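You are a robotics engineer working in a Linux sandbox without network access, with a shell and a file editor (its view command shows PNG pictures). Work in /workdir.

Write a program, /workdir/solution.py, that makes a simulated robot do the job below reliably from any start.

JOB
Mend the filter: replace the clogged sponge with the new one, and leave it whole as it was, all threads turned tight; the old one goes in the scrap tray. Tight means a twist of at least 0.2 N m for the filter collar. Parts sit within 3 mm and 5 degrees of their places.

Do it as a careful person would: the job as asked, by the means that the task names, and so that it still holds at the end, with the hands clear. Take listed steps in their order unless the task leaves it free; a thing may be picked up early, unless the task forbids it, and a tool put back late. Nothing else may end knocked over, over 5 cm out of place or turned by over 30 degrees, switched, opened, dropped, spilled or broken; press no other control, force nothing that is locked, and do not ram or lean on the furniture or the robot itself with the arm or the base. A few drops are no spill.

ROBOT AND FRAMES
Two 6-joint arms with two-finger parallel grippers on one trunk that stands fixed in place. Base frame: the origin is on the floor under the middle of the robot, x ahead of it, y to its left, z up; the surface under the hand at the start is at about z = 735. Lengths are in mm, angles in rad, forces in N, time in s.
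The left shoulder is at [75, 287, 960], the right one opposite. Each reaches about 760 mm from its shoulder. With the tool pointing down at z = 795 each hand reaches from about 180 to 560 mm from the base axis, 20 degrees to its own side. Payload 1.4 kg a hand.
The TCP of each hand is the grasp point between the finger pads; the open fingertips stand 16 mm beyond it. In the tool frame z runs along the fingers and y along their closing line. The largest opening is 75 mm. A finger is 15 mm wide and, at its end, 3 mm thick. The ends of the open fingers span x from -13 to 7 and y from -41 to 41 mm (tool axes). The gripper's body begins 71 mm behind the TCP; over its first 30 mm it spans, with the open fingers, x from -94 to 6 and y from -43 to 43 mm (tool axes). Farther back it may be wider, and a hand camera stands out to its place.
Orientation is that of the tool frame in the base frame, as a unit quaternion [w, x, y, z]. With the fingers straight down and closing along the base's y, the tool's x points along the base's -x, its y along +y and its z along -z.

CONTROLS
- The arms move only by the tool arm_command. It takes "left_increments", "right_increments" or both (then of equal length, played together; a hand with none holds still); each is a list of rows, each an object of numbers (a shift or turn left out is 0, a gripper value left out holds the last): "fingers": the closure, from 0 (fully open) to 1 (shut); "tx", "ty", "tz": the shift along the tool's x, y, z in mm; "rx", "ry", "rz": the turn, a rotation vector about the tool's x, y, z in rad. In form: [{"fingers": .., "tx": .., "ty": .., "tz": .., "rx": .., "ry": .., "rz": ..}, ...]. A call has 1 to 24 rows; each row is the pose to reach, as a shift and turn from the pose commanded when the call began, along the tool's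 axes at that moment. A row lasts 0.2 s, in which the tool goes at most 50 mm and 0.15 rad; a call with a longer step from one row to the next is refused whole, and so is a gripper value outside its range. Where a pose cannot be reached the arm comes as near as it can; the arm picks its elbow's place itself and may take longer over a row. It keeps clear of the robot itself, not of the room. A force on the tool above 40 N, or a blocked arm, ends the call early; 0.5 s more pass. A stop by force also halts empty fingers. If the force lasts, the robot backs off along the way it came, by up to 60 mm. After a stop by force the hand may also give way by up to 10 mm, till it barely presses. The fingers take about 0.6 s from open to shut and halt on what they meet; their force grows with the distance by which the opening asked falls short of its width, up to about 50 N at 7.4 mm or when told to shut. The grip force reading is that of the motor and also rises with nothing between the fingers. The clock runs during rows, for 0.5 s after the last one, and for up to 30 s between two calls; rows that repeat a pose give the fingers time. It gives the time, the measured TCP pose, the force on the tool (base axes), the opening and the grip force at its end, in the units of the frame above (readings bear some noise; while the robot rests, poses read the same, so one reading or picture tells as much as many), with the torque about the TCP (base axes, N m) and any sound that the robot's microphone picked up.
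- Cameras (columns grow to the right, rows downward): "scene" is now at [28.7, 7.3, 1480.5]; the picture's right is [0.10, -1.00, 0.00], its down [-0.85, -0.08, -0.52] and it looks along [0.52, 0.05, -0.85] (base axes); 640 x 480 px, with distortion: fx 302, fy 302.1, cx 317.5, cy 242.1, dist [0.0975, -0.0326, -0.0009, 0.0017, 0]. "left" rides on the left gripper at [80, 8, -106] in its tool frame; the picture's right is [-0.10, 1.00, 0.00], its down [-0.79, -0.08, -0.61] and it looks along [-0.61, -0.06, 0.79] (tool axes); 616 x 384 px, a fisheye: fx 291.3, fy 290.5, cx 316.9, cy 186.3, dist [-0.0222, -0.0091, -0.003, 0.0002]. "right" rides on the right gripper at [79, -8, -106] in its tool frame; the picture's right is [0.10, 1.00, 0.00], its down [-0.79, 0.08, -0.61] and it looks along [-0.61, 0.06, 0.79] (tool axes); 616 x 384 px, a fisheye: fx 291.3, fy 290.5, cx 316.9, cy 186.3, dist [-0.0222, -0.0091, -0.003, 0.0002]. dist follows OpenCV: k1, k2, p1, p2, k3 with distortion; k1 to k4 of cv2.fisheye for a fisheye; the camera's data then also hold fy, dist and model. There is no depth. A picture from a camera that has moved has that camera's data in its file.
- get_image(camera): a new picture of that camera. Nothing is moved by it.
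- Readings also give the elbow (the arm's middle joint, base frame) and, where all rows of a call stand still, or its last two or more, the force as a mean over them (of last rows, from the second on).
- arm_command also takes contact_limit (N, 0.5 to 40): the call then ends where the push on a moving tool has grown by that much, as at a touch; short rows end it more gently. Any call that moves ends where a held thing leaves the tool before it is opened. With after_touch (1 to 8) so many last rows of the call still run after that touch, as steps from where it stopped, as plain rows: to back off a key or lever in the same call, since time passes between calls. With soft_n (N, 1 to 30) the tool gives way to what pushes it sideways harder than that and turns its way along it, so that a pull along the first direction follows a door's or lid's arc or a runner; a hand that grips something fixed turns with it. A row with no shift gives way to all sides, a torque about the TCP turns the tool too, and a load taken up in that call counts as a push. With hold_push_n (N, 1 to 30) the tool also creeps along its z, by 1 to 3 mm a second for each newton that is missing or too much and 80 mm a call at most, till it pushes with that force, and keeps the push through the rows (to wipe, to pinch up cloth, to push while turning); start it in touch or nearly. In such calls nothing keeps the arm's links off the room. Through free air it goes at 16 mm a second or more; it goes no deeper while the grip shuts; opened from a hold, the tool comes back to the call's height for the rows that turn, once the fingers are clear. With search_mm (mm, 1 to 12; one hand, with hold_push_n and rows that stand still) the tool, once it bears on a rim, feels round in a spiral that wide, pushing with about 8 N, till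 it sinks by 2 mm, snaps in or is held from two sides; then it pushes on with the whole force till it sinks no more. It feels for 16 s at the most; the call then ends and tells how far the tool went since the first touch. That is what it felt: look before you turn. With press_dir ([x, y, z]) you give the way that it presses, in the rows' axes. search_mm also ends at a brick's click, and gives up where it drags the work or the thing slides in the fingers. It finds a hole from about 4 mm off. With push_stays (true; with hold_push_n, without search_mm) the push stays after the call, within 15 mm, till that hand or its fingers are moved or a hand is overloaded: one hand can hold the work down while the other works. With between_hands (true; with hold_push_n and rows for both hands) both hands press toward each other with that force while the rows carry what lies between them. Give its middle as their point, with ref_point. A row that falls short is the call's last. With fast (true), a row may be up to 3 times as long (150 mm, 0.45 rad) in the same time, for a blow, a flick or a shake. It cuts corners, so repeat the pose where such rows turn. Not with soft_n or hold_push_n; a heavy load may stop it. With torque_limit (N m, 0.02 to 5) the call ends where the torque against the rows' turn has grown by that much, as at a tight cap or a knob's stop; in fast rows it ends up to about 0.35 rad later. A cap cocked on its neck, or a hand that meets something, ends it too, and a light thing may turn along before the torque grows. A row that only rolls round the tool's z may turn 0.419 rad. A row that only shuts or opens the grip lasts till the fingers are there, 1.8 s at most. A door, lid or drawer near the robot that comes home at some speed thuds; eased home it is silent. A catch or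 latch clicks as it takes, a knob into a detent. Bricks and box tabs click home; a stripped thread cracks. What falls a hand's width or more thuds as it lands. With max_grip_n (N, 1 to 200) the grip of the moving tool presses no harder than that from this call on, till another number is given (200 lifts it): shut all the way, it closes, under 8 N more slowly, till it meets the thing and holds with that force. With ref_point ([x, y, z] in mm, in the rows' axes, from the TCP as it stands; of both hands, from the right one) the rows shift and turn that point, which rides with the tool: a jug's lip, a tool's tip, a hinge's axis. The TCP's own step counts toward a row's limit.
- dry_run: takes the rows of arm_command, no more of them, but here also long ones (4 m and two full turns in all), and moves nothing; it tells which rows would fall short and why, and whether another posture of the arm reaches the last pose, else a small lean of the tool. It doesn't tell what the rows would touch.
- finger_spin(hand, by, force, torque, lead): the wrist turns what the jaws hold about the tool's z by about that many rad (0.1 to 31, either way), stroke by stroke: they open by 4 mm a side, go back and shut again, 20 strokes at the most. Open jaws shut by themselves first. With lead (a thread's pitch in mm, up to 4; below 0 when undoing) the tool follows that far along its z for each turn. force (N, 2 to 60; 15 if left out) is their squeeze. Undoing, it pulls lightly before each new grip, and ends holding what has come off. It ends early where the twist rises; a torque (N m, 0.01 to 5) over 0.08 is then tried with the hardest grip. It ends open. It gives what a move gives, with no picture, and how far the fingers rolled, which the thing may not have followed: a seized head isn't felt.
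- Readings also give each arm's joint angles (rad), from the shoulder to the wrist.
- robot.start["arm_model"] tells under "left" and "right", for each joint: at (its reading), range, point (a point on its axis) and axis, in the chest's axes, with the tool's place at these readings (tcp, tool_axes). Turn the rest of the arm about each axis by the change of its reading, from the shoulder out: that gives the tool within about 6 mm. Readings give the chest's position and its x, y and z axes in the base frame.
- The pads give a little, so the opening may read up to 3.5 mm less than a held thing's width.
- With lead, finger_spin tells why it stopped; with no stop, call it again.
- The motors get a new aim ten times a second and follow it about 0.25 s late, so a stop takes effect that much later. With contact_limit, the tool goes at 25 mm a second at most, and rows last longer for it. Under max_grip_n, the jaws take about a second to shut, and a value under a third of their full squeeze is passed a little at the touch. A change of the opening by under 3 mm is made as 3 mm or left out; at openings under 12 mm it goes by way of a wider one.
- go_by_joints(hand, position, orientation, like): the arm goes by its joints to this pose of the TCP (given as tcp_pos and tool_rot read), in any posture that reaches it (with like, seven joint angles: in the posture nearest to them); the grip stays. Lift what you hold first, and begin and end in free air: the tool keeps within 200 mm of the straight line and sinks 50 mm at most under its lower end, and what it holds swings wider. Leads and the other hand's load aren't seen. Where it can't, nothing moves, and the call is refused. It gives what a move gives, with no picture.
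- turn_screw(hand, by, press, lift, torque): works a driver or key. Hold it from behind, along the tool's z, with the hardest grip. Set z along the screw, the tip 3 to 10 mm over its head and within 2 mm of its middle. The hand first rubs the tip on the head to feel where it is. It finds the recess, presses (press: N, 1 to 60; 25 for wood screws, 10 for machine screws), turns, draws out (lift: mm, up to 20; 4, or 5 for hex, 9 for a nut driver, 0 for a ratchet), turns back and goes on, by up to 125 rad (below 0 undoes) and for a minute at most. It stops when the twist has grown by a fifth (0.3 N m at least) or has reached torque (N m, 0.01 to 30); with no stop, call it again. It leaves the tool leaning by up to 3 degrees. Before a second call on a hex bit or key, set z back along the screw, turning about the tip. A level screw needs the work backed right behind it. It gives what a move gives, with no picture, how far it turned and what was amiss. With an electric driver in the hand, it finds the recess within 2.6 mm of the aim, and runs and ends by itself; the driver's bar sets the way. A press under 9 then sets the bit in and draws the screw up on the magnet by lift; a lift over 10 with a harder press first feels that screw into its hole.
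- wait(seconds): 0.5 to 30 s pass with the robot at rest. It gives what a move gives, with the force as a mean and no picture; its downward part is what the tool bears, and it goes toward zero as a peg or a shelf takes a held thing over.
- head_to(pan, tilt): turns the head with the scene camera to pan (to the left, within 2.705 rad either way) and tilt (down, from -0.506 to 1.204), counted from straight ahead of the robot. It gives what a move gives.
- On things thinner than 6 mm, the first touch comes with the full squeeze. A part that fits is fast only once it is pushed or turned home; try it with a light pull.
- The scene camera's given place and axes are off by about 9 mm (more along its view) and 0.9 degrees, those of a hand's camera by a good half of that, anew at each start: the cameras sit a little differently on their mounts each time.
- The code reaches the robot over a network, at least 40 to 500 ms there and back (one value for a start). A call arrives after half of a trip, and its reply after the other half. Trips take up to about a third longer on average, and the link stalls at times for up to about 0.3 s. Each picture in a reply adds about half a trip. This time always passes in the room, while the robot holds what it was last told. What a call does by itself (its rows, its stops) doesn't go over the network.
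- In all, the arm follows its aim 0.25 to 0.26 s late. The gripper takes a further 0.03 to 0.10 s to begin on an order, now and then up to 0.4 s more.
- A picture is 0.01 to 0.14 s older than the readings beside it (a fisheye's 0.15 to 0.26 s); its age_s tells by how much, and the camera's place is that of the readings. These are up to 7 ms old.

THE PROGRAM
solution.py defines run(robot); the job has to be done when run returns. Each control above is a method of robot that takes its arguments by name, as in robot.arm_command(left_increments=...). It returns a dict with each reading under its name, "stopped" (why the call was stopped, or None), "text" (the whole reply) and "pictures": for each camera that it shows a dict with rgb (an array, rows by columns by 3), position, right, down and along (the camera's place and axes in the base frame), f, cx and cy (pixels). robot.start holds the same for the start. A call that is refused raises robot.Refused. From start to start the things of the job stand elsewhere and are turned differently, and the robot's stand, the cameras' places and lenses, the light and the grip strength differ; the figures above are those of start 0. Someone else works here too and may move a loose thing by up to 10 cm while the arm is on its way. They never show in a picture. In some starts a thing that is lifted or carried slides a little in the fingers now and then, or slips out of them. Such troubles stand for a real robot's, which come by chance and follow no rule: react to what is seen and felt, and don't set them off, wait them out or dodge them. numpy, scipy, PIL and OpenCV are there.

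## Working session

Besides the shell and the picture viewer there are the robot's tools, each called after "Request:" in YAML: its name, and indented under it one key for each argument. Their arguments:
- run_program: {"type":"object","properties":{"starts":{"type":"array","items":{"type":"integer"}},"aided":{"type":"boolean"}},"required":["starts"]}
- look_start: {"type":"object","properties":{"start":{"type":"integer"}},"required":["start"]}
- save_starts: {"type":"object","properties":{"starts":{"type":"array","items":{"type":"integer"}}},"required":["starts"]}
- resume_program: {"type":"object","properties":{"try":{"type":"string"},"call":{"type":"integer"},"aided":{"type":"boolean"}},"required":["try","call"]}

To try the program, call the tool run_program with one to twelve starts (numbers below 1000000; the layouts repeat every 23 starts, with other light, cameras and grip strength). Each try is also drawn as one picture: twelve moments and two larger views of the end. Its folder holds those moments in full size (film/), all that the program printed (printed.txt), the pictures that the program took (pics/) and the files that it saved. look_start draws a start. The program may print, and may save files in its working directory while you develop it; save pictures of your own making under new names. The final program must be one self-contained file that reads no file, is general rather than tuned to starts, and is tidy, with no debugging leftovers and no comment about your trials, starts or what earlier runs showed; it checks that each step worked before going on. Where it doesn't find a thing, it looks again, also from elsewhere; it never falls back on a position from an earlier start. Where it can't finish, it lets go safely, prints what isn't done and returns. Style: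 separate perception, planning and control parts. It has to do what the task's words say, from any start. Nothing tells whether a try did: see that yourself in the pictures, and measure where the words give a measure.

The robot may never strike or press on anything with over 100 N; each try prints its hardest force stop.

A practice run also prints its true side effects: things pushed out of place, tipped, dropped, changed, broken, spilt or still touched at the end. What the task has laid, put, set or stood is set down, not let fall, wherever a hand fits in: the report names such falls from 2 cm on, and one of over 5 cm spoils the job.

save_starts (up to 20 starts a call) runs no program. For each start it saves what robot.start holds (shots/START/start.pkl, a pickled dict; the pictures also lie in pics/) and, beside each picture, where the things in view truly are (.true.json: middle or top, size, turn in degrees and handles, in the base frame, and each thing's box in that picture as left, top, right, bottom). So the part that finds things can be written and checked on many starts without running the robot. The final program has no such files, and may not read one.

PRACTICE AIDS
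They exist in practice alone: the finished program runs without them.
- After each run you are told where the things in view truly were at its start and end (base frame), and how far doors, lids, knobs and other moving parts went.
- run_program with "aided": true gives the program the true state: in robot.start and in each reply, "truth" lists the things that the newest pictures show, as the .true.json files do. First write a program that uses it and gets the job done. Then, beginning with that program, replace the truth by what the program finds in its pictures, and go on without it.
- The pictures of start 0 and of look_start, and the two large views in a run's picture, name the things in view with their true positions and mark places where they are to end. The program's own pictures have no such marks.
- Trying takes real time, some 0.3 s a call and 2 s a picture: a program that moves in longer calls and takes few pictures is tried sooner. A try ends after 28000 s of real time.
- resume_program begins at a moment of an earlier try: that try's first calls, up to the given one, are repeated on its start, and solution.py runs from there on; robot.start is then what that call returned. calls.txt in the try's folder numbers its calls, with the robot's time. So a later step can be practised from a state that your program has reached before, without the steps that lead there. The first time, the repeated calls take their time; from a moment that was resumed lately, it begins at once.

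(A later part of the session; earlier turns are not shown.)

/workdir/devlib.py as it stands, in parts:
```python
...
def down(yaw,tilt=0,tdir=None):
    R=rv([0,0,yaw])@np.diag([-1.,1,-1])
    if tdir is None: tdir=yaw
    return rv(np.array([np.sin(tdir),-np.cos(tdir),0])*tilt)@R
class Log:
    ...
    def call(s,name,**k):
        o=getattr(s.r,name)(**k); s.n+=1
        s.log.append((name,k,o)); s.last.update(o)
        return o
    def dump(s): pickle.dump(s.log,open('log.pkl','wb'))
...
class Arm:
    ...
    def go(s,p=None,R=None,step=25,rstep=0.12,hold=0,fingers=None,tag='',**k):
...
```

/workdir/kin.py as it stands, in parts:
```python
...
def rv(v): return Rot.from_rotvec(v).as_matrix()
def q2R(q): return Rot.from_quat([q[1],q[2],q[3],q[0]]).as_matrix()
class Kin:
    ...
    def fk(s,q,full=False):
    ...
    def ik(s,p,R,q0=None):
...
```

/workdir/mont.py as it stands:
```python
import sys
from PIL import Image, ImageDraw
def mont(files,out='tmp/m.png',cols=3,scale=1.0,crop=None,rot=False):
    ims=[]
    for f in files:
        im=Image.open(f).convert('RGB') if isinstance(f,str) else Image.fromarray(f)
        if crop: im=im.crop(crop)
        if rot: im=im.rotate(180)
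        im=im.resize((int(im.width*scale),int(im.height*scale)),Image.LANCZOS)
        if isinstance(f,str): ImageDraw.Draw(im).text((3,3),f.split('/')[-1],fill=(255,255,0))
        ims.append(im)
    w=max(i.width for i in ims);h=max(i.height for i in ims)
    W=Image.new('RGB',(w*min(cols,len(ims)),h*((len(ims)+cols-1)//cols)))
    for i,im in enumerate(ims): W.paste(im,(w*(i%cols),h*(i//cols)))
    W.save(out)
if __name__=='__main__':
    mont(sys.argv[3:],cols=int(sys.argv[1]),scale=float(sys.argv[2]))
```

View /workdir/tmp/m.png

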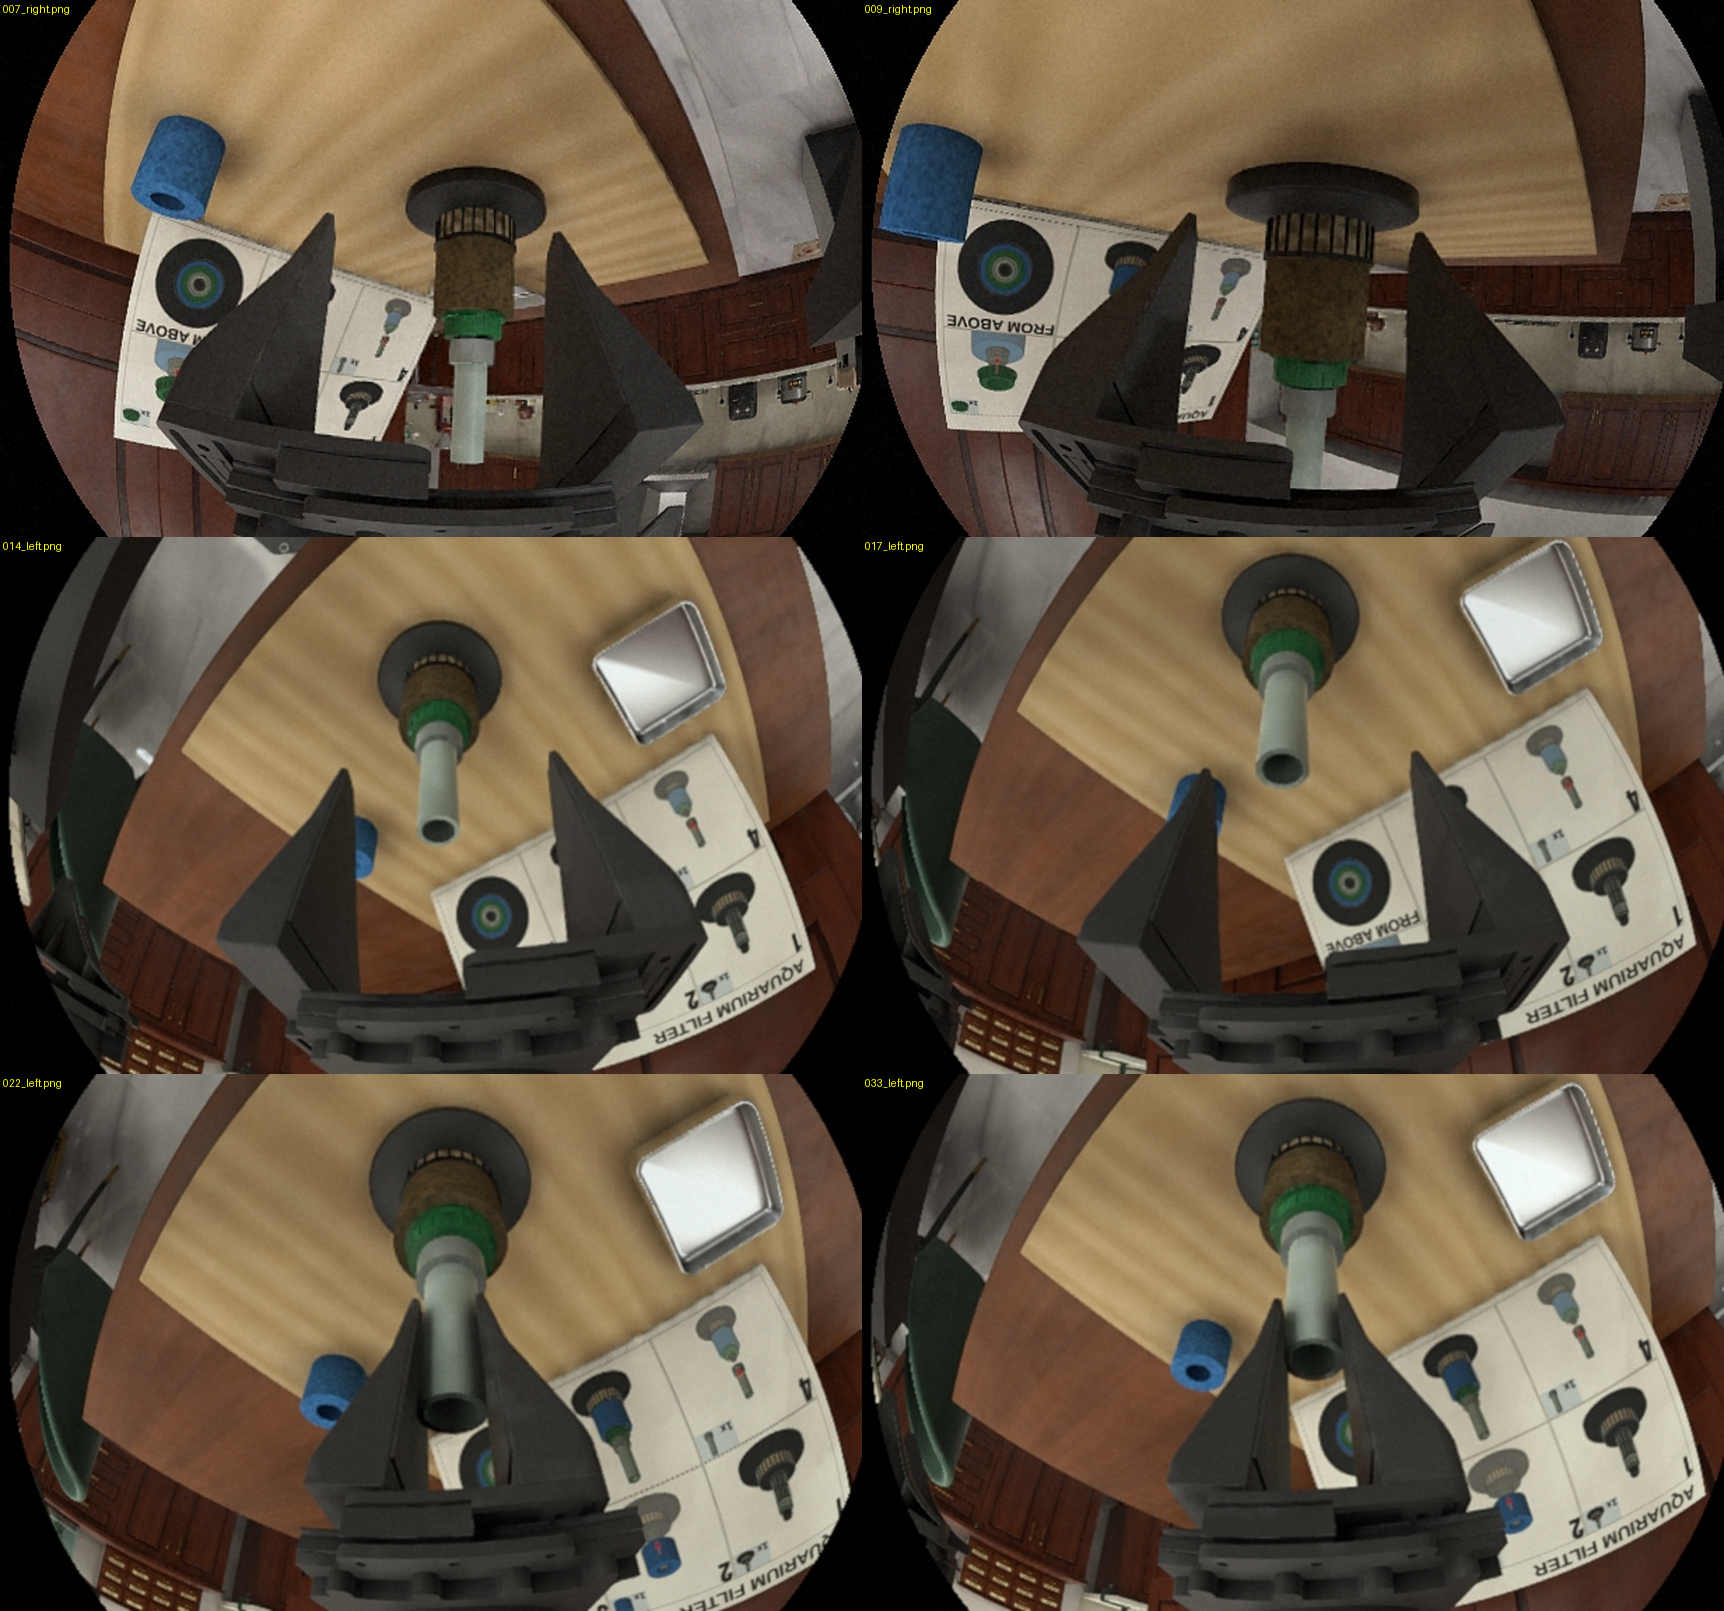

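```bash
cd /workdir; cat > an1.py <<'EOF'
import pickle,sys,numpy as np
from kin import *
np.set_printoptions(precision=2,suppress=True,linewidth=200)
log=pickle.load(open(sys.argv[1]+'/log.pkl','rb'))
st=log[0][2]
for h in ('left','right'):
    K=Kin(st['arm_model'][h],np.array(st['chest position']))
    p=np.array(st[h+'_tcp_pos']);R=q2R(st[h+'_tool_rot']); qp=np.array(st[h+'_joint angles'])
    for name,k,o in log[1:]:
        if name=='arm_command' and h+'_increments' in k:
            r=k[h+'_increments'][-1]
            p=p+R@np.array([r.get(a,0) for a in ('tx','ty','tz')]); R=R@rv([r.get(a,0) for a in ('rx','ry','rz')])
            q=np.array(o[h+'_joint angles']); pm=np.array(o[h+'_tcp_pos']); Rm=q2R(o[h+'_tool_rot'])
            pf,Rf=K.fk(q); qc,e=K.ik(p,R,q)
            I=[0,1,3,4,5,6]
            print(h[0],'fk-read',pf-pm,'dq',(1000*(q-qp))[I].round(),'cmd-meas',(1000*(qc-q))[I].round(),round(e,1))
            qp=q
EOF
python3 an1.py runs/004_start0
```

```text
l fk-read [ 0.12 -0.06  0.11] dq [ -93.  242. -138.  -66.    2. -634.] cmd-meas [ -7.  13. -18. -18.  -0. -41.] 0.0
l fk-read [ 0.11 -0.08 -0.33] dq [  -5.  206. -310.  -60.    3.  -33.] cmd-meas [ -2.  25. -27.  -6.  -3.  -7.] 0.0
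l fk-read [ 0.14 -0.13 -0.39] dq [  -2.  142. -192.  -22.    2.   -2.] cmd-meas [  0.  27. -34.  20.  -5.  -5.] 0.0
l fk-read [ 0.37  0.52 -0.67] dq [   0.   14.  183. -163.    0.    0.] cmd-meas [  0. -16.  12. -17.  -5.  -5.] 0.0
l fk-read [-0.1  -0.14 -0.59] dq [  2.   0.  14. -10. -17.   0.] cmd-meas [ -2. -16.  -2.  -7.  12.  -5.] 0.0
l fk-read [ 0.13 -0.25  0.17] dq [ 0. -4.  3.  5.  0.  0.] cmd-meas [ -2. -10. -47.  29.  12.  -5.] 0.0
l fk-read [ 0.22 -0.25  0.31] dq [  0.  -2. -42.  40.   0.   0.] cmd-meas [ -2.  -4. -52.  32.  12.  -5.] 0.0
l fk-read [ 0.16 -0.47 -0.09] dq [  0.  -1. -54.  47.   3.   0.] cmd-meas [ -2.   4. -50.  29.   9.  -5.] 0.0
l fk-read [-0.17 -0.26  0.14] dq [  0.  10. -63.  53.   0.   0.] cmd-meas [ -2.   4. -44.  24.   9.  -5.] 0.0
l fk-read [ 0.09 -0.6   0.3 ] dq [  0.  12. -59.  45.   0.   0.] cmd-meas [ -2.   6. -49.  29.   9.  -5.] 0.0
r fk-read [-0.08  0.   -0.09] dq [-536. -295.  518. -171.   10. -785.] cmd-meas [ -4. -26.  13. -24.  -3. -37.] 0.0
r fk-read [-0.28 -0.04  0.24] dq [  440.    85.   484. -1204.   -49.   -49.] cmd-meas [  7.  20.  14. -33. -17. -18.] 0.0
r fk-read [ 0.09  0.11 -0.21] dq [  50.  316.   75. -658.    7.   19.] cmd-meas [  6.  21.  13. -67. -10.  17.] 0.0
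r fk-read [ 0.27 -0.02  0.07] dq [ -40. -272.  -44.  573.   -8.  -21.] cmd-meas [ -3. -24. -17.  52. -16. -16.] 0.0
r fk-read [ 0.1  -0.16 -0.34] dq [-447. -164. -478. 1230.   31.   19.] cmd-meas [ -7.   9. -24.  35.  16.  -5.] 0.0
```

```bash
cd /workdir; cat > solution.py <<'EOF'
import sys; sys.path.insert(0,'/workdir')
from devlib import *
from kin import Kin
def run(robot):
    L=Log(robot)
    try: main(L)
    finally: L.dump()
I=[0,1,3,4,5,6]
def main(L):
    st=L.r.start
    l=Arm(L,'left'); r=Arm(L,'right')
    r.go([300,-200,900],down(0.2),hold=2)
    l.go([300,200,900],down(-0.2),hold=2)
    for a in (l,r):
        for f in (0,0.23,0.4,0.7,1.0):
            a.go(fingers=f,hold=5)
            L.call('get_image',camera=a.h)
        a.go(fingers=0,hold=3)
    for a in (l,):
        K=Kin(st['arm_model'][a.h],np.array(st['chest position']))
        q0,_=K.ik(a.p,a.R,np.array(L.last[a.h+'_joint angles']))
        m=np.array([.5,1,0,-1,1,1,1])
        def to(x,hold=1):
            q=q0+m*x/1000; p,R=K.fk(q); a.go(p,R,hold=hold)
            print('Q',x,(1000*(np.array(L.last[a.h+'_joint angles'])-q0)/np.where(m,m,1))[I].round())
        for x in list(range(0,90,8))+list(range(80,-60,-8))+[0,0,0,30,30,0,60,60]: to(x)
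        for i in range(3):
            L.call('wait',seconds=2)
            print('Q wait',(1000*(np.array(L.last[a.h+'_joint angles'])-q0)/np.where(m,m,1))[I].round())
        for x in (200,200,200): to(x)
        for x in (0,0,0): to(x,4)
    l.go([300,120,900],down(-1.57,0.5),hold=2)
    r.go([300,-100,950],down(1.57,0.5),hold=2)
    L.call('get_image',camera='left');L.call('get_image',camera='right')
    r.go([300,-100,950],down(0,0),hold=2)
    l.go([300,60,960],down(-1.57,0.9),hold=2)
    L.call('get_image',camera='left');L.call('get_image',camera='scene')
EOF
```

```text
(no output)
```

Request:
run_program:
  starts: [0,19]
  aided: true

```text
start 0: the program ran to its end; ended at 96 s after 79 calls; force stops 0; side effects: none; picture: runs/005_start0/film.png
truly, at the start (base frame, mm): filter foot middle [433.0, 51.0, 805.0], turned -52.0 degrees; new sponge middle [517.0, -157.0, 769.0], turned 90.0 degrees; filter collar middle [433.0, 51.0, 842.0], turned -52.0 degrees; lift tube middle [433.0, 51.0, 895.0], turned -52.0 degrees; clogged sponge middle [433.0, 51.0, 809.0], turned -52.0 degrees; airlift scrap top [553.0, 227.0, 748.0], turned -90.0 degrees; scrap tray middle [553.0, 227.0, 755.0], turned -90.0 degrees; filter work board middle [601.0, 47.0, 739.0], turned -90.0 degrees
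truly, at the end (base frame, mm): filter foot middle [433.0, 51.0, 805.0], turned -52.0 degrees; new sponge middle [517.0, -157.0, 769.0], turned 90.0 degrees; filter collar middle [433.0, 51.0, 842.0], turned -52.0 degrees; lift tube middle [433.0, 51.0, 895.0], turned -52.0 degrees; clogged sponge middle [433.0, 51.0, 809.0], turned -52.0 degrees; airlift scrap top [553.0, 227.0, 748.0], turned -90.0 degrees; scrap tray middle [553.0, 227.0, 755.0], turned -90.0 degrees; filter work board middle [601.0, 47.0, 739.0], turned -90.0 degrees
.97  0.02] rerr=[-1.18 -0.71 -0.16] F=[-5.1, 3.0, -1.0] T=[-0.08, -0.05, -0.05] w=74.5 gf=0.1 stop=None
Q 30 [15.  8.  6.  9. 16. 17.]
[60] t=65.2  left p=[300.4 201.5 900.1] err=[0.4 1.5 0.1] rerr=[0.82 0.15 0.68] F=[0.2, 0.1, 0.4] T=[0.06, 0.0, 0.07] w=74.5 gf=0.2 stop=None
Q 0 [ 1.  6.  6.  7. 12. 12.]
[61] t=66.2  left p=[300.  199.9 899.3] err=[-1.31  0.88 -0.31] rerr=[-1.4  -0.49 -0.25] F=[-5.2, 2.6, -2.0] T=[-0.12, -0.03, -0.06] w=74.5 gf=0.0 stop=None
Q 60 [39. 39. 34. 38. 42. 45.]
[62] t=67.2  left p=[299.6 200.2 899.5] err=[-1.71  1.18 -0.11] rerr=[-1.28 -0.5  -0.14] F=[-4.5, 2.4, -1.2] T=[-0.09, -0.07, -0.06] w=74.5 gf=0.0 stop=None
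Q 60 [39. 39. 36. 40. 43. 47.]
Q wait [41. 39. 36. 40. 43. 47.]
Q wait [41. 39. 37. 40. 43. 47.]
Q wait [41. 39. 39. 40. 43. 47.]
[66] t=76.1  left p=[304.3 196.5 898.2] err=[-1.3   0.54 -1.02] rerr=[-1.32 -0.55 -0.19] F=[-6.4, 3.8, -1.2] T=[-0.11, -0.06, -0.04] w=74.5 gf=0.0 stop=None
Q 200 [189. 179. 174. 173. 185. 187.]
[67] t=77.1  left p=[304.  197.  898.6] err=[-1.6   1.04 -0.62] rerr=[-1.09 -0.58 -0.08] F=[-4.7, 2.8, -1.1] T=[-0.11, 0.0, -0.04] w=74.5 gf=0.0 stop=None
Q 200 [189. 179. 174. 176. 188. 190.]
[68] t=78.0  left p=[304.1 197.  898.6] err=[-1.5   1.04 -0.62] rerr=[-1.09 -0.58 -0.08] F=[-5.7, 3.0, -1.3] T=[-0.1, -0.02, -0.03] w=74.5 gf=0.0 stop=None
Q 200 [189. 179. 174. 176. 188. 190.]
[69] t=80.0  left p=[299.9 200.8 897.6] err=[-0.1  0.8 -2.4] rerr=[1.46 0.77 0.09] F=[4.8, -2.9, 0.4] T=[0.1, 0.07, 0.08] w=74.5 gf=0.1 stop=None
Q 0 [15. 25. 13. 12. 17. 10.]
[70] t=81.6  left p=[299.8 200.9 897.6] err=[-0.2  0.9 -2.4] rerr=[1.46 0.77 0.09] F=[4.5, -2.9, 1.1] T=[0.09, 0.07, 0.06] w=74.5 gf=0.2 stop=None
Q 0 [15. 23. 13. 12. 17. 10.]
[71] t=83.2  left p=[299.7 201.  897.6] err=[-0.3  1.  -2.4] rerr=[1.47 0.89 0.09] F=[5.1, -2.2, 0.2] T=[0.09, 0.03, 0.04] w=74.5 gf=0.0 stop=None
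Q 0 [15. 23. 13. 12. 17. 10.]
[72] t=86.8  left p=[302.4 124.9 897.7] err=[ 2.4  4.9 -2.3] rerr=[1.48 0.91 1.56] F=[5.6, -1.1, 0.8] T=[0.13, 0.04, 0.07] w=74.5 gf=0.1 stop=None
[73] t=90.3  right p=[ 295.9 -109.1  936.6] err=[ -4.1  -9.1 -13.4] rerr=[-2.66  2.49 -1.83] F=[0.5, -0.6, -3.2] T=[-0.12, 0.04, -0.02] w=75.0 gf=0.0 stop=None
[76] t=94.4  right p=[296.1 -98.3 951.7] err=[-3.9  1.7  1.7] rerr=[ 1.38 -0.23  0.92] F=[-5.5, -3.1, -2.1] T=[0.12, -0.01, 0.06] w=75.0 gf=0.1 stop=None
[77] t=96.1  left p=[302.4  62.4 958.1] err=[ 2.4  2.4 -1.9] rerr=[1.16 0.04 0.03] F=[3.3, -0.8, 1.0] T=[0.1, 0.03, 0.0] w=74.5 gf=0.0 stop=None

start 19: the program ran to its end; ended at 116 s after 79 calls; force stops 0; side effects: none; picture: runs/005_start19/film.png
truly, at the start (base frame, mm): filter foot middle [445.0, -1.0, 805.0], turned -85.0 degrees; new sponge middle [507.0, -145.0, 769.0], turned 133.0 degrees; filter collar middle [445.0, -1.0, 842.0], turned -85.0 degrees; lift tube middle [445.0, -1.0, 895.0], turned -85.0 degrees; clogged sponge middle [445.0, -1.0, 809.0], turned -85.0 degrees; airlift scrap top [446.0, 182.0, 748.0], turned -87.0 degrees; scrap tray middle [446.0, 182.0, 755.0], turned -87.0 degrees; filter work board middle [506.0, 6.0, 739.0], turned -87.0 degrees; filter leaflet middle [664.0, 15.0, 877.0], turned -87.0 degrees
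truly, at the end (base frame, mm): filter foot middle [445.0, -1.0, 805.0], turned -85.0 degrees; new sponge middle [507.0, -145.0, 769.0], turned 133.0 degrees; filter collar middle [445.0, -1.0, 842.0], turned -85.0 degrees; lift tube middle [445.0, -1.0, 895.0], turned -85.0 degrees; clogged sponge middle [445.0, -1.0, 809.0], turned -85.0 degrees; airlift scrap top [446.0, 182.0, 748.0], turned -87.0 degrees; scrap tray middle [446.0, 182.0, 755.0], turned -87.0 degrees; filter work board middle [506.0, 6.0, 739.0], turned -87.0 degrees; filter leaflet middle [664.0, 15.0, 877.0], turned -87.0 degrees
r=[-1.05 -0.6  -0.4 ] F=[-5.5, 2.0, -1.9] T=[-0.11, -0.06, -0.09] w=74.9 gf=0.0 stop=None
Q 30 [22. 10. 13. 17. 16. 19.]
[60] t=79.4  left p=[300.4 199.9 900.4] err=[ 0.4 -0.1  0.4] rerr=[0.82 0.15 0.55] F=[2.2, -0.8, 1.0] T=[0.04, 0.02, 0.05] w=74.9 gf=0.0 stop=None
Q 0 [12.  8. 11. 11. 12. 16.]
[61] t=80.6  left p=[300.2 198.3 900.1] err=[-1.12 -0.72  0.49] rerr=[-1.3  -0.72 -0.5 ] F=[-4.7, 3.4, -0.9] T=[-0.11, -0.05, -0.05] w=74.9 gf=0.2 stop=None
Q 60 [54. 38. 39. 41. 43. 47.]
[62] t=81.8  left p=[299.9 198.5 900.3] err=[-1.42 -0.52  0.69] rerr=[-1.29 -0.61 -0.37] F=[-4.3, 3.0, -1.5] T=[-0.1, -0.05, -0.05] w=74.9 gf=0.1 stop=None
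Q 60 [54. 38. 41. 43. 45. 49.]
Q wait [54. 40. 41. 43. 45. 49.]
Q wait [56. 40. 43. 43. 45. 49.]
Q wait [56. 40. 43. 43. 45. 49.]
[66] t=91.6  left p=[305.1 194.8 899. ] err=[-0.52 -1.14 -0.2 ] rerr=[-1.67 -0.38 -0.49] F=[-5.7, 3.5, -0.4] T=[-0.13, -0.03, -0.05] w=74.9 gf=0.1 stop=None
Q 200 [190. 179. 181. 177. 180. 181.]
[67] t=92.8  left p=[304.5 195.7 899.4] err=[-1.12 -0.24  0.2 ] rerr=[-1.43 -0.29 -0.38] F=[-4.7, 3.3, -1.0] T=[-0.1, -0.05, -0.07] w=74.9 gf=0.0 stop=None
Q 200 [190. 179. 181. 181. 183. 185.]
[68] t=94.0  left p=[304.6 195.6 899.4] err=[-1.02 -0.34  0.2 ] rerr=[-1.44 -0.41 -0.39] F=[-4.6, 3.1, -0.7] T=[-0.08, -0.03, -0.02] w=74.9 gf=0.2 stop=None
Q 200 [190. 181. 181. 181. 183. 185.]
[69] t=96.2  left p=[298.9 200.8 898.2] err=[-1.1  0.8 -1.8] rerr=[1.25 1.03 0.32] F=[4.2, -2.4, 0.9] T=[0.09, 0.06, 0.07] w=74.9 gf=0.1 stop=None
Q 0 [12. 20. 15. 18. 14. 12.]
[70] t=98.0  left p=[298.8 200.9 898.1] err=[-1.2  0.9 -1.9] rerr=[1.25 1.03 0.32] F=[4.7, -2.9, 0.7] T=[0.09, 0.04, 0.04] w=74.9 gf=0.0 stop=None
Q 0 [12. 20. 13. 18. 12. 12.]
[71] t=99.8  left p=[298.7 201.  898.1] err=[-1.3  1.  -1.9] rerr=[1.25 1.03 0.32] F=[4.3, -2.7, 0.1] T=[0.09, 0.05, 0.06] w=74.9 gf=0.1 stop=None
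Q 0 [12. 20. 13. 18. 12. 12.]
[72] t=103.7  left p=[300.4 123.9 897.2] err=[ 0.4  3.9 -2.8] rerr=[1.34 1.17 1.24] F=[4.6, -2.2, 0.5] T=[0.1, 0.01, 0.07] w=74.9 gf=0.1 stop=None
[73] t=107.5  right p=[ 296.8 -107.9  939.1] err=[ -3.2  -7.9 -10.9] rerr=[-2.32  2.27 -1.63] F=[2.6, 0.1, -1.9] T=[-0.08, 0.02, -0.05] w=74.4 gf=0.0 stop=None
[76] t=112.5  right p=[296.2 -97.  951.5] err=[-3.8  3.   1.5] rerr=[ 1.6  -0.23  1.37] F=[-4.9, -3.4, -2.7] T=[0.13, -0.06, 0.06] w=74.4 gf=0.0 stop=None
[77] t=114.6  left p=[301.3  63.3 954.2] err=[ 1.3  3.3 -5.8] rerr=[ 1.55  0.8  -0.25] F=[4.5, -1.4, 0.7] T=[0.07, 0.01, 0.05] w=74.9 gf=0.0 stop=None
```

```bash
cd /workdir; paste <(grep ^Q runs/005_start0/printed.txt) <(grep ^Q runs/005_start19/printed.txt) | head -34; ls runs/005_start0/pics/*.png | xargs -n1 basename | tr '\n' ' '; python3 - <<'EOF'
import glob
from mont import mont
f=sorted(glob.glob('runs/005_start0/pics/*.png'))
mont([f[3],f[7],f[-4],f[-3],f[-2],f[-1]],cols=2,scale=1.3)
EOF
```

```text
Q 0 [  7. -10.   8.  12.   3.  10.]	Q 0 [  8. -16.   3.  10.  -9.  12.]
Q 8 [11. -8.  8. 14.  3. 10.]	Q 8 [ 12. -11.   3.  11.  -7.  12.]
Q 16 [15. -5.  8. 14.  5. 10.]	Q 16 [18. -4.  4. 11.  0. 12.]
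Q 24 [17.  6.  8. 16.  9. 12.]	Q 24 [18.  5.  4. 15.  7. 14.]
Q 32 [21. 13.  9. 17. 17. 24.]	Q 32 [22. 12. 11. 17. 14. 19.]
Q 40 [21. 21. 16. 21. 22. 29.]	Q 40 [26. 22. 22. 25. 21. 24.]
Q 48 [31. 32. 29. 33. 35. 40.]	Q 48 [40. 22. 23. 25. 33. 36.]
Q 56 [39. 37. 34. 36. 38. 42.]	Q 56 [46. 36. 39. 39. 36. 45.]
Q 64 [45. 48. 44. 47. 49. 52.]	Q 64 [54. 48. 50. 50. 49. 52.]
Q 72 [53. 55. 50. 52. 54. 63.]	Q 72 [60. 50. 51. 53. 54. 61.]
Q 80 [63. 58. 57. 61. 63. 71.]	Q 80 [70. 62. 64. 65. 64. 70.]
Q 88 [73. 72. 69. 71. 73. 75.]	Q 88 [78. 62. 65. 67. 70. 78.]
Q 80 [73. 70. 71. 71. 73. 75.]	Q 80 [78. 69. 72. 71. 71. 77.]
Q 72 [69. 70. 71. 71. 73. 75.]	Q 72 [70. 68. 72. 69. 70. 77.]
Q 64 [67. 69. 71. 70. 71. 73.]	Q 64 [70. 68. 72. 67. 68. 77.]
Q 56 [63. 69. 71. 70. 70. 70.]	Q 56 [68. 68. 71. 67. 66. 73.]
Q 48 [63. 67. 64. 64. 64. 64.]	Q 48 [64. 68. 64. 64. 61. 59.]
Q 40 [49. 67. 58. 59. 52. 52.]	Q 40 [64. 68. 57. 60. 57. 54.]
Q 32 [45. 65. 55. 52. 45. 42.]	Q 32 [46. 59. 46. 51. 45. 47.]
Q 24 [45. 51. 39. 42. 42. 35.]	Q 24 [36. 55. 44. 46. 36. 36.]
Q 16 [35. 49. 36. 35. 33. 33.]	Q 16 [28. 43. 30. 30. 29. 29.]
Q 8 [27. 37. 25. 24. 28. 24.]	Q 8 [22. 36. 22. 25. 21. 21.]
Q 0 [15. 30. 20. 17. 12. 10.]	Q 0 [18. 20.  8. 15. 14. 16.]
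Q -8 [ 7. 15.  6.  7.  5.  7.]	Q -8 [ 2. 20.  6. 11.  5.  5.]
Q -16 [ 1. 15.  3.  2. -4. -5.]	Q -16 [-6.  8. -4. -1. -2. -2.]
Q -24 [ -3.   1. -10.  -7.  -9. -11.]	Q -24 [-10.   3. -10.  -6. -11. -12.]
Q -32 [-17.  -3. -15. -14. -18. -23.]	Q -32 [-16. -11. -24. -17. -18. -18.]
Q -40 [-21. -12. -22. -23. -25. -28.]	Q -40 [-24. -13. -24. -20. -30. -26.]
Q -48 [-31. -24. -32. -32. -32. -32.]	Q -48 [-26. -21. -31. -29. -33. -32.]
Q -56 [-45. -26. -38. -37. -40. -46.]	Q -56 [-44. -37. -46. -39. -42. -42.]
Q 0 [-21. -22. -27. -25. -16. -12.]	Q 0 [-16. -18. -17. -18. -21. -19.]
Q 0 [-17. -17. -20. -16. -12.  -7.]	Q 0 [-16. -18. -17. -15. -19. -18.]
Q 0 [-17. -17. -20. -16. -12.  -7.]	Q 0 [-16. -18. -17. -15. -19. -18.]
Q 30 [11.  8.  4.  7. 14. 17.]	Q 30 [22. 10. 11. 13. 14. 16.]
000_left.png 000_right.png 000_scene.png 005_left.png 007_left.png 009_left.png 012_left.png 014_left.png 018_right.png 020_right.png 022_right.png 025_right.png 027_right.png 089_left.png 090_right.png 094_left.png 095_scene.png 
```

View /workdir/tmp/m.png

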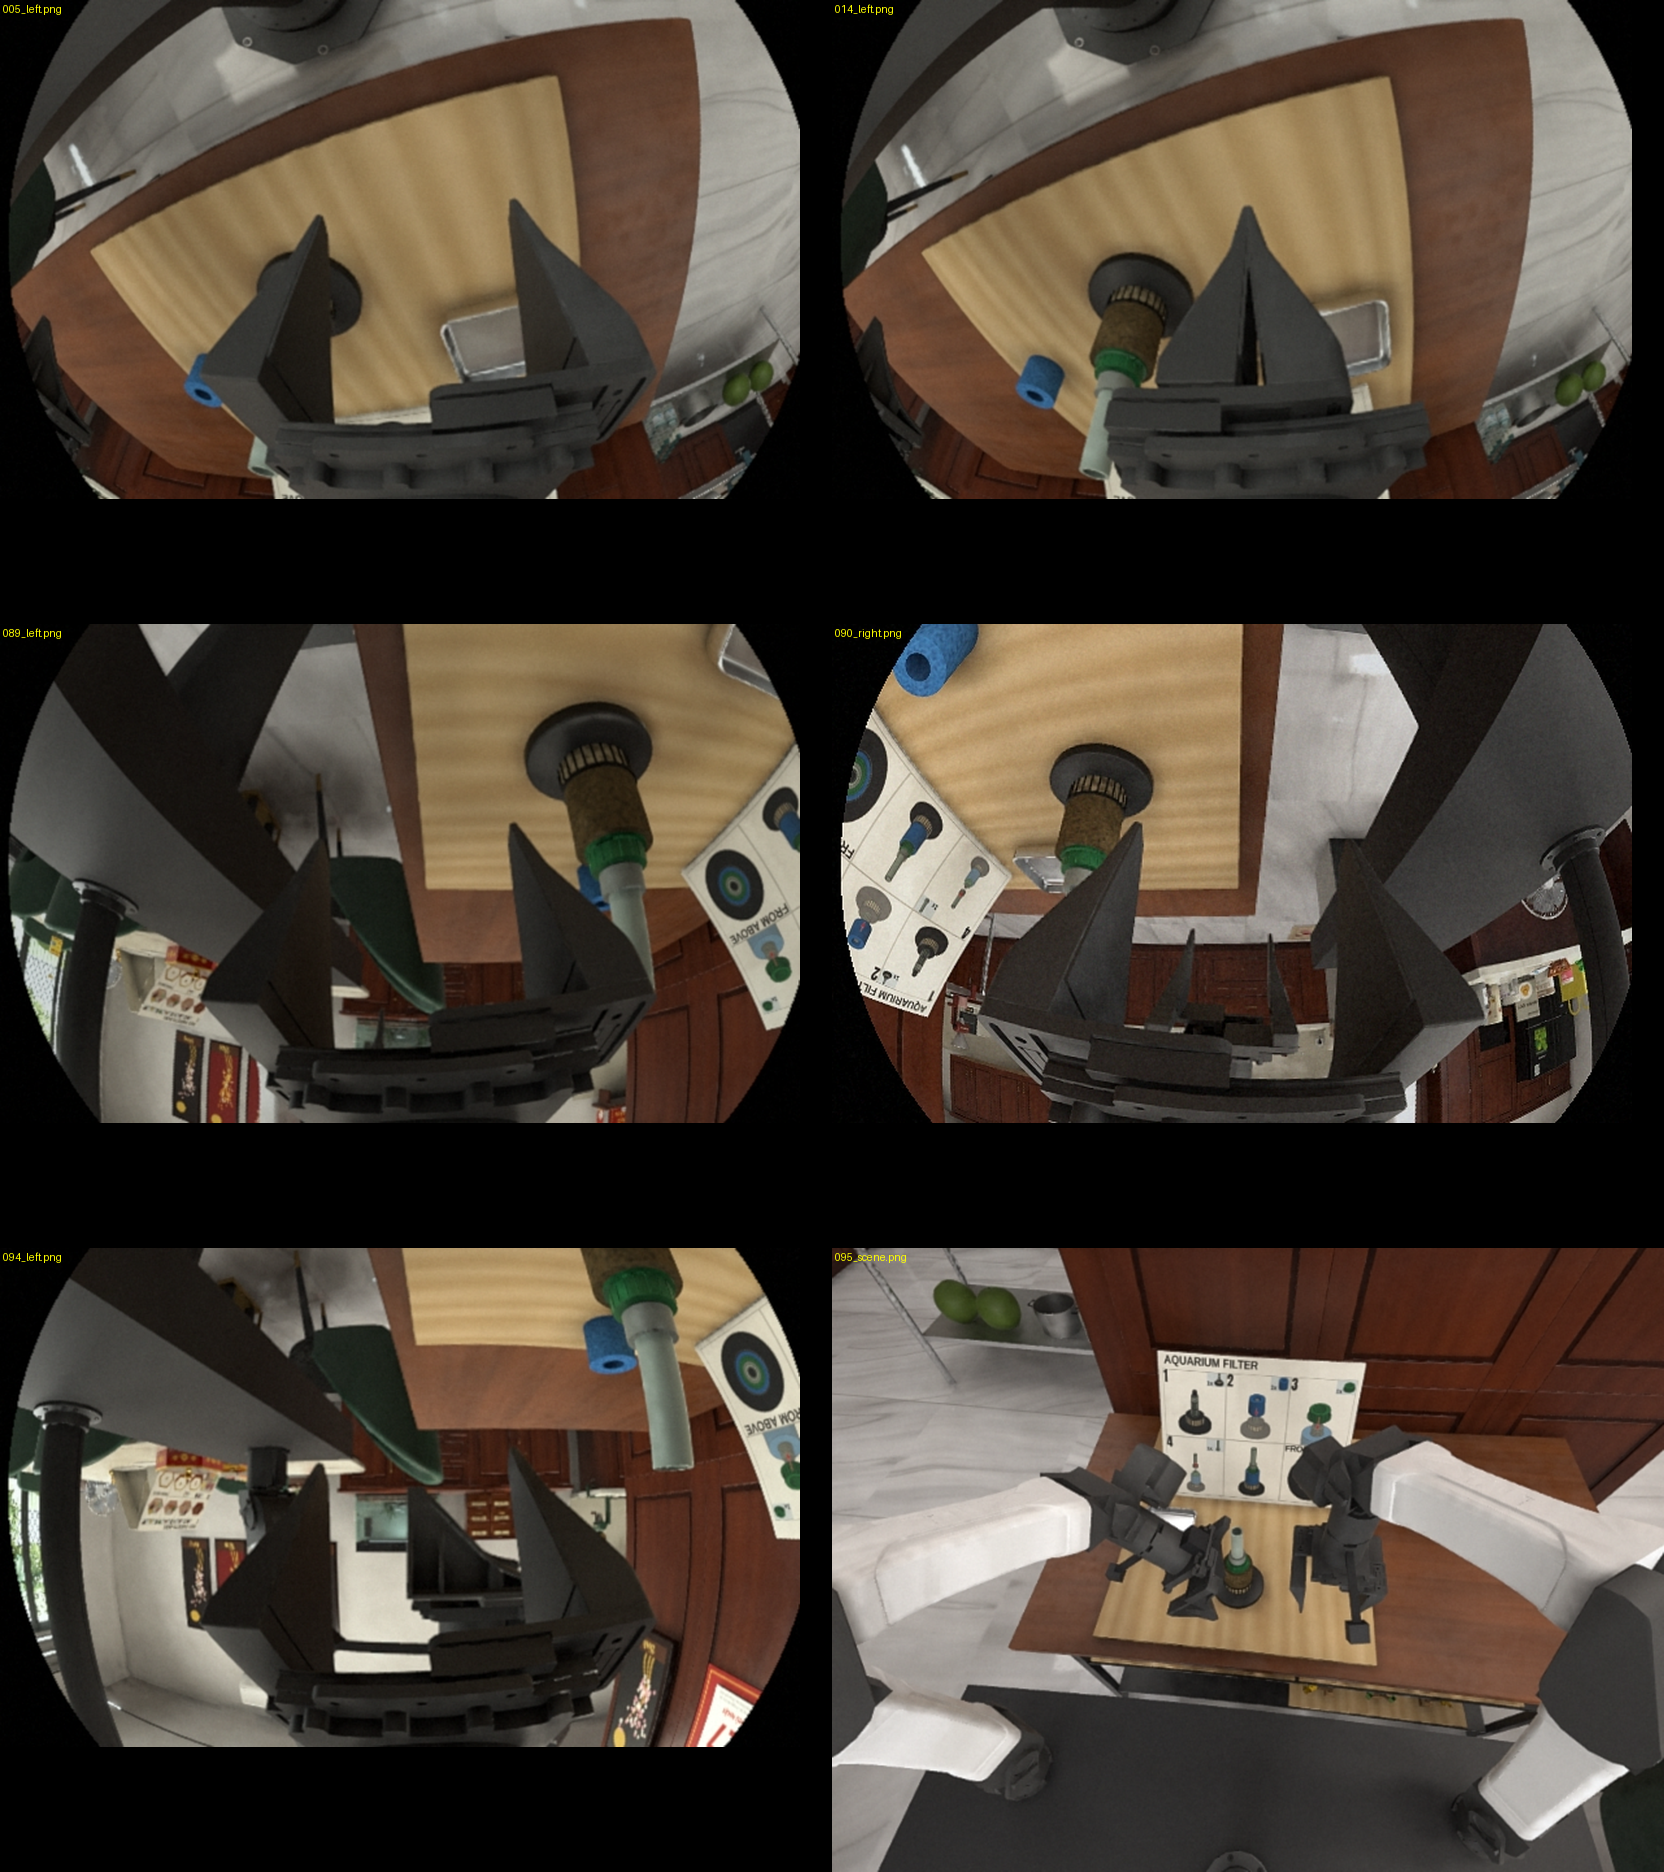

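```bash
cd /workdir; python3 - <<'EOF'
import glob,numpy as np
from PIL import Image,ImageDraw
def grid(f,box,s,gam=0.6):
    im=np.array(Image.open(f).convert('RGB').crop(box))/255.
    im=Image.fromarray((255*im**gam).astype('uint8')).resize(((box[2]-box[0])*s,(box[3]-box[1])*s),Image.BICUBIC)
    d=ImageDraw.Draw(im)
    for x in range((box[0]//20+1)*20,box[2],20):
        X=(x-box[0]+.5)*s; d.line([X,0,X,8],fill='red'); d.text((X,8),str(x),fill='red')
        for y in range((box[1]//20+1)*20,box[3],20):
            Y=(y-box[1]+.5)*s; d.point([(X,Y),(X+1,Y),(X,Y+1),(X+1,Y+1)],fill='red')
    for y in range((box[1]//20+1)*20,box[3],20):
        Y=(y-box[1]+.5)*s; d.text((0,Y-5),str(y),fill='red')
    return np.array(im)
from mont import mont
P='runs/005_start0/pics/'
mont([grid(P+'005_left.png',(140,140,520,384),3),grid(P+'012_left.png',(140,140,520,384),3)],cols=1)
a=grid(P+'094_left.png',(170,150,420,330),4,0.5)
mont([grid(P+'005_left.png',(140,140,520,384),3),grid(P+'014_left.png',(140,140,520,384),3),a],cols=1)
EOF
```

```text
(no output)
```

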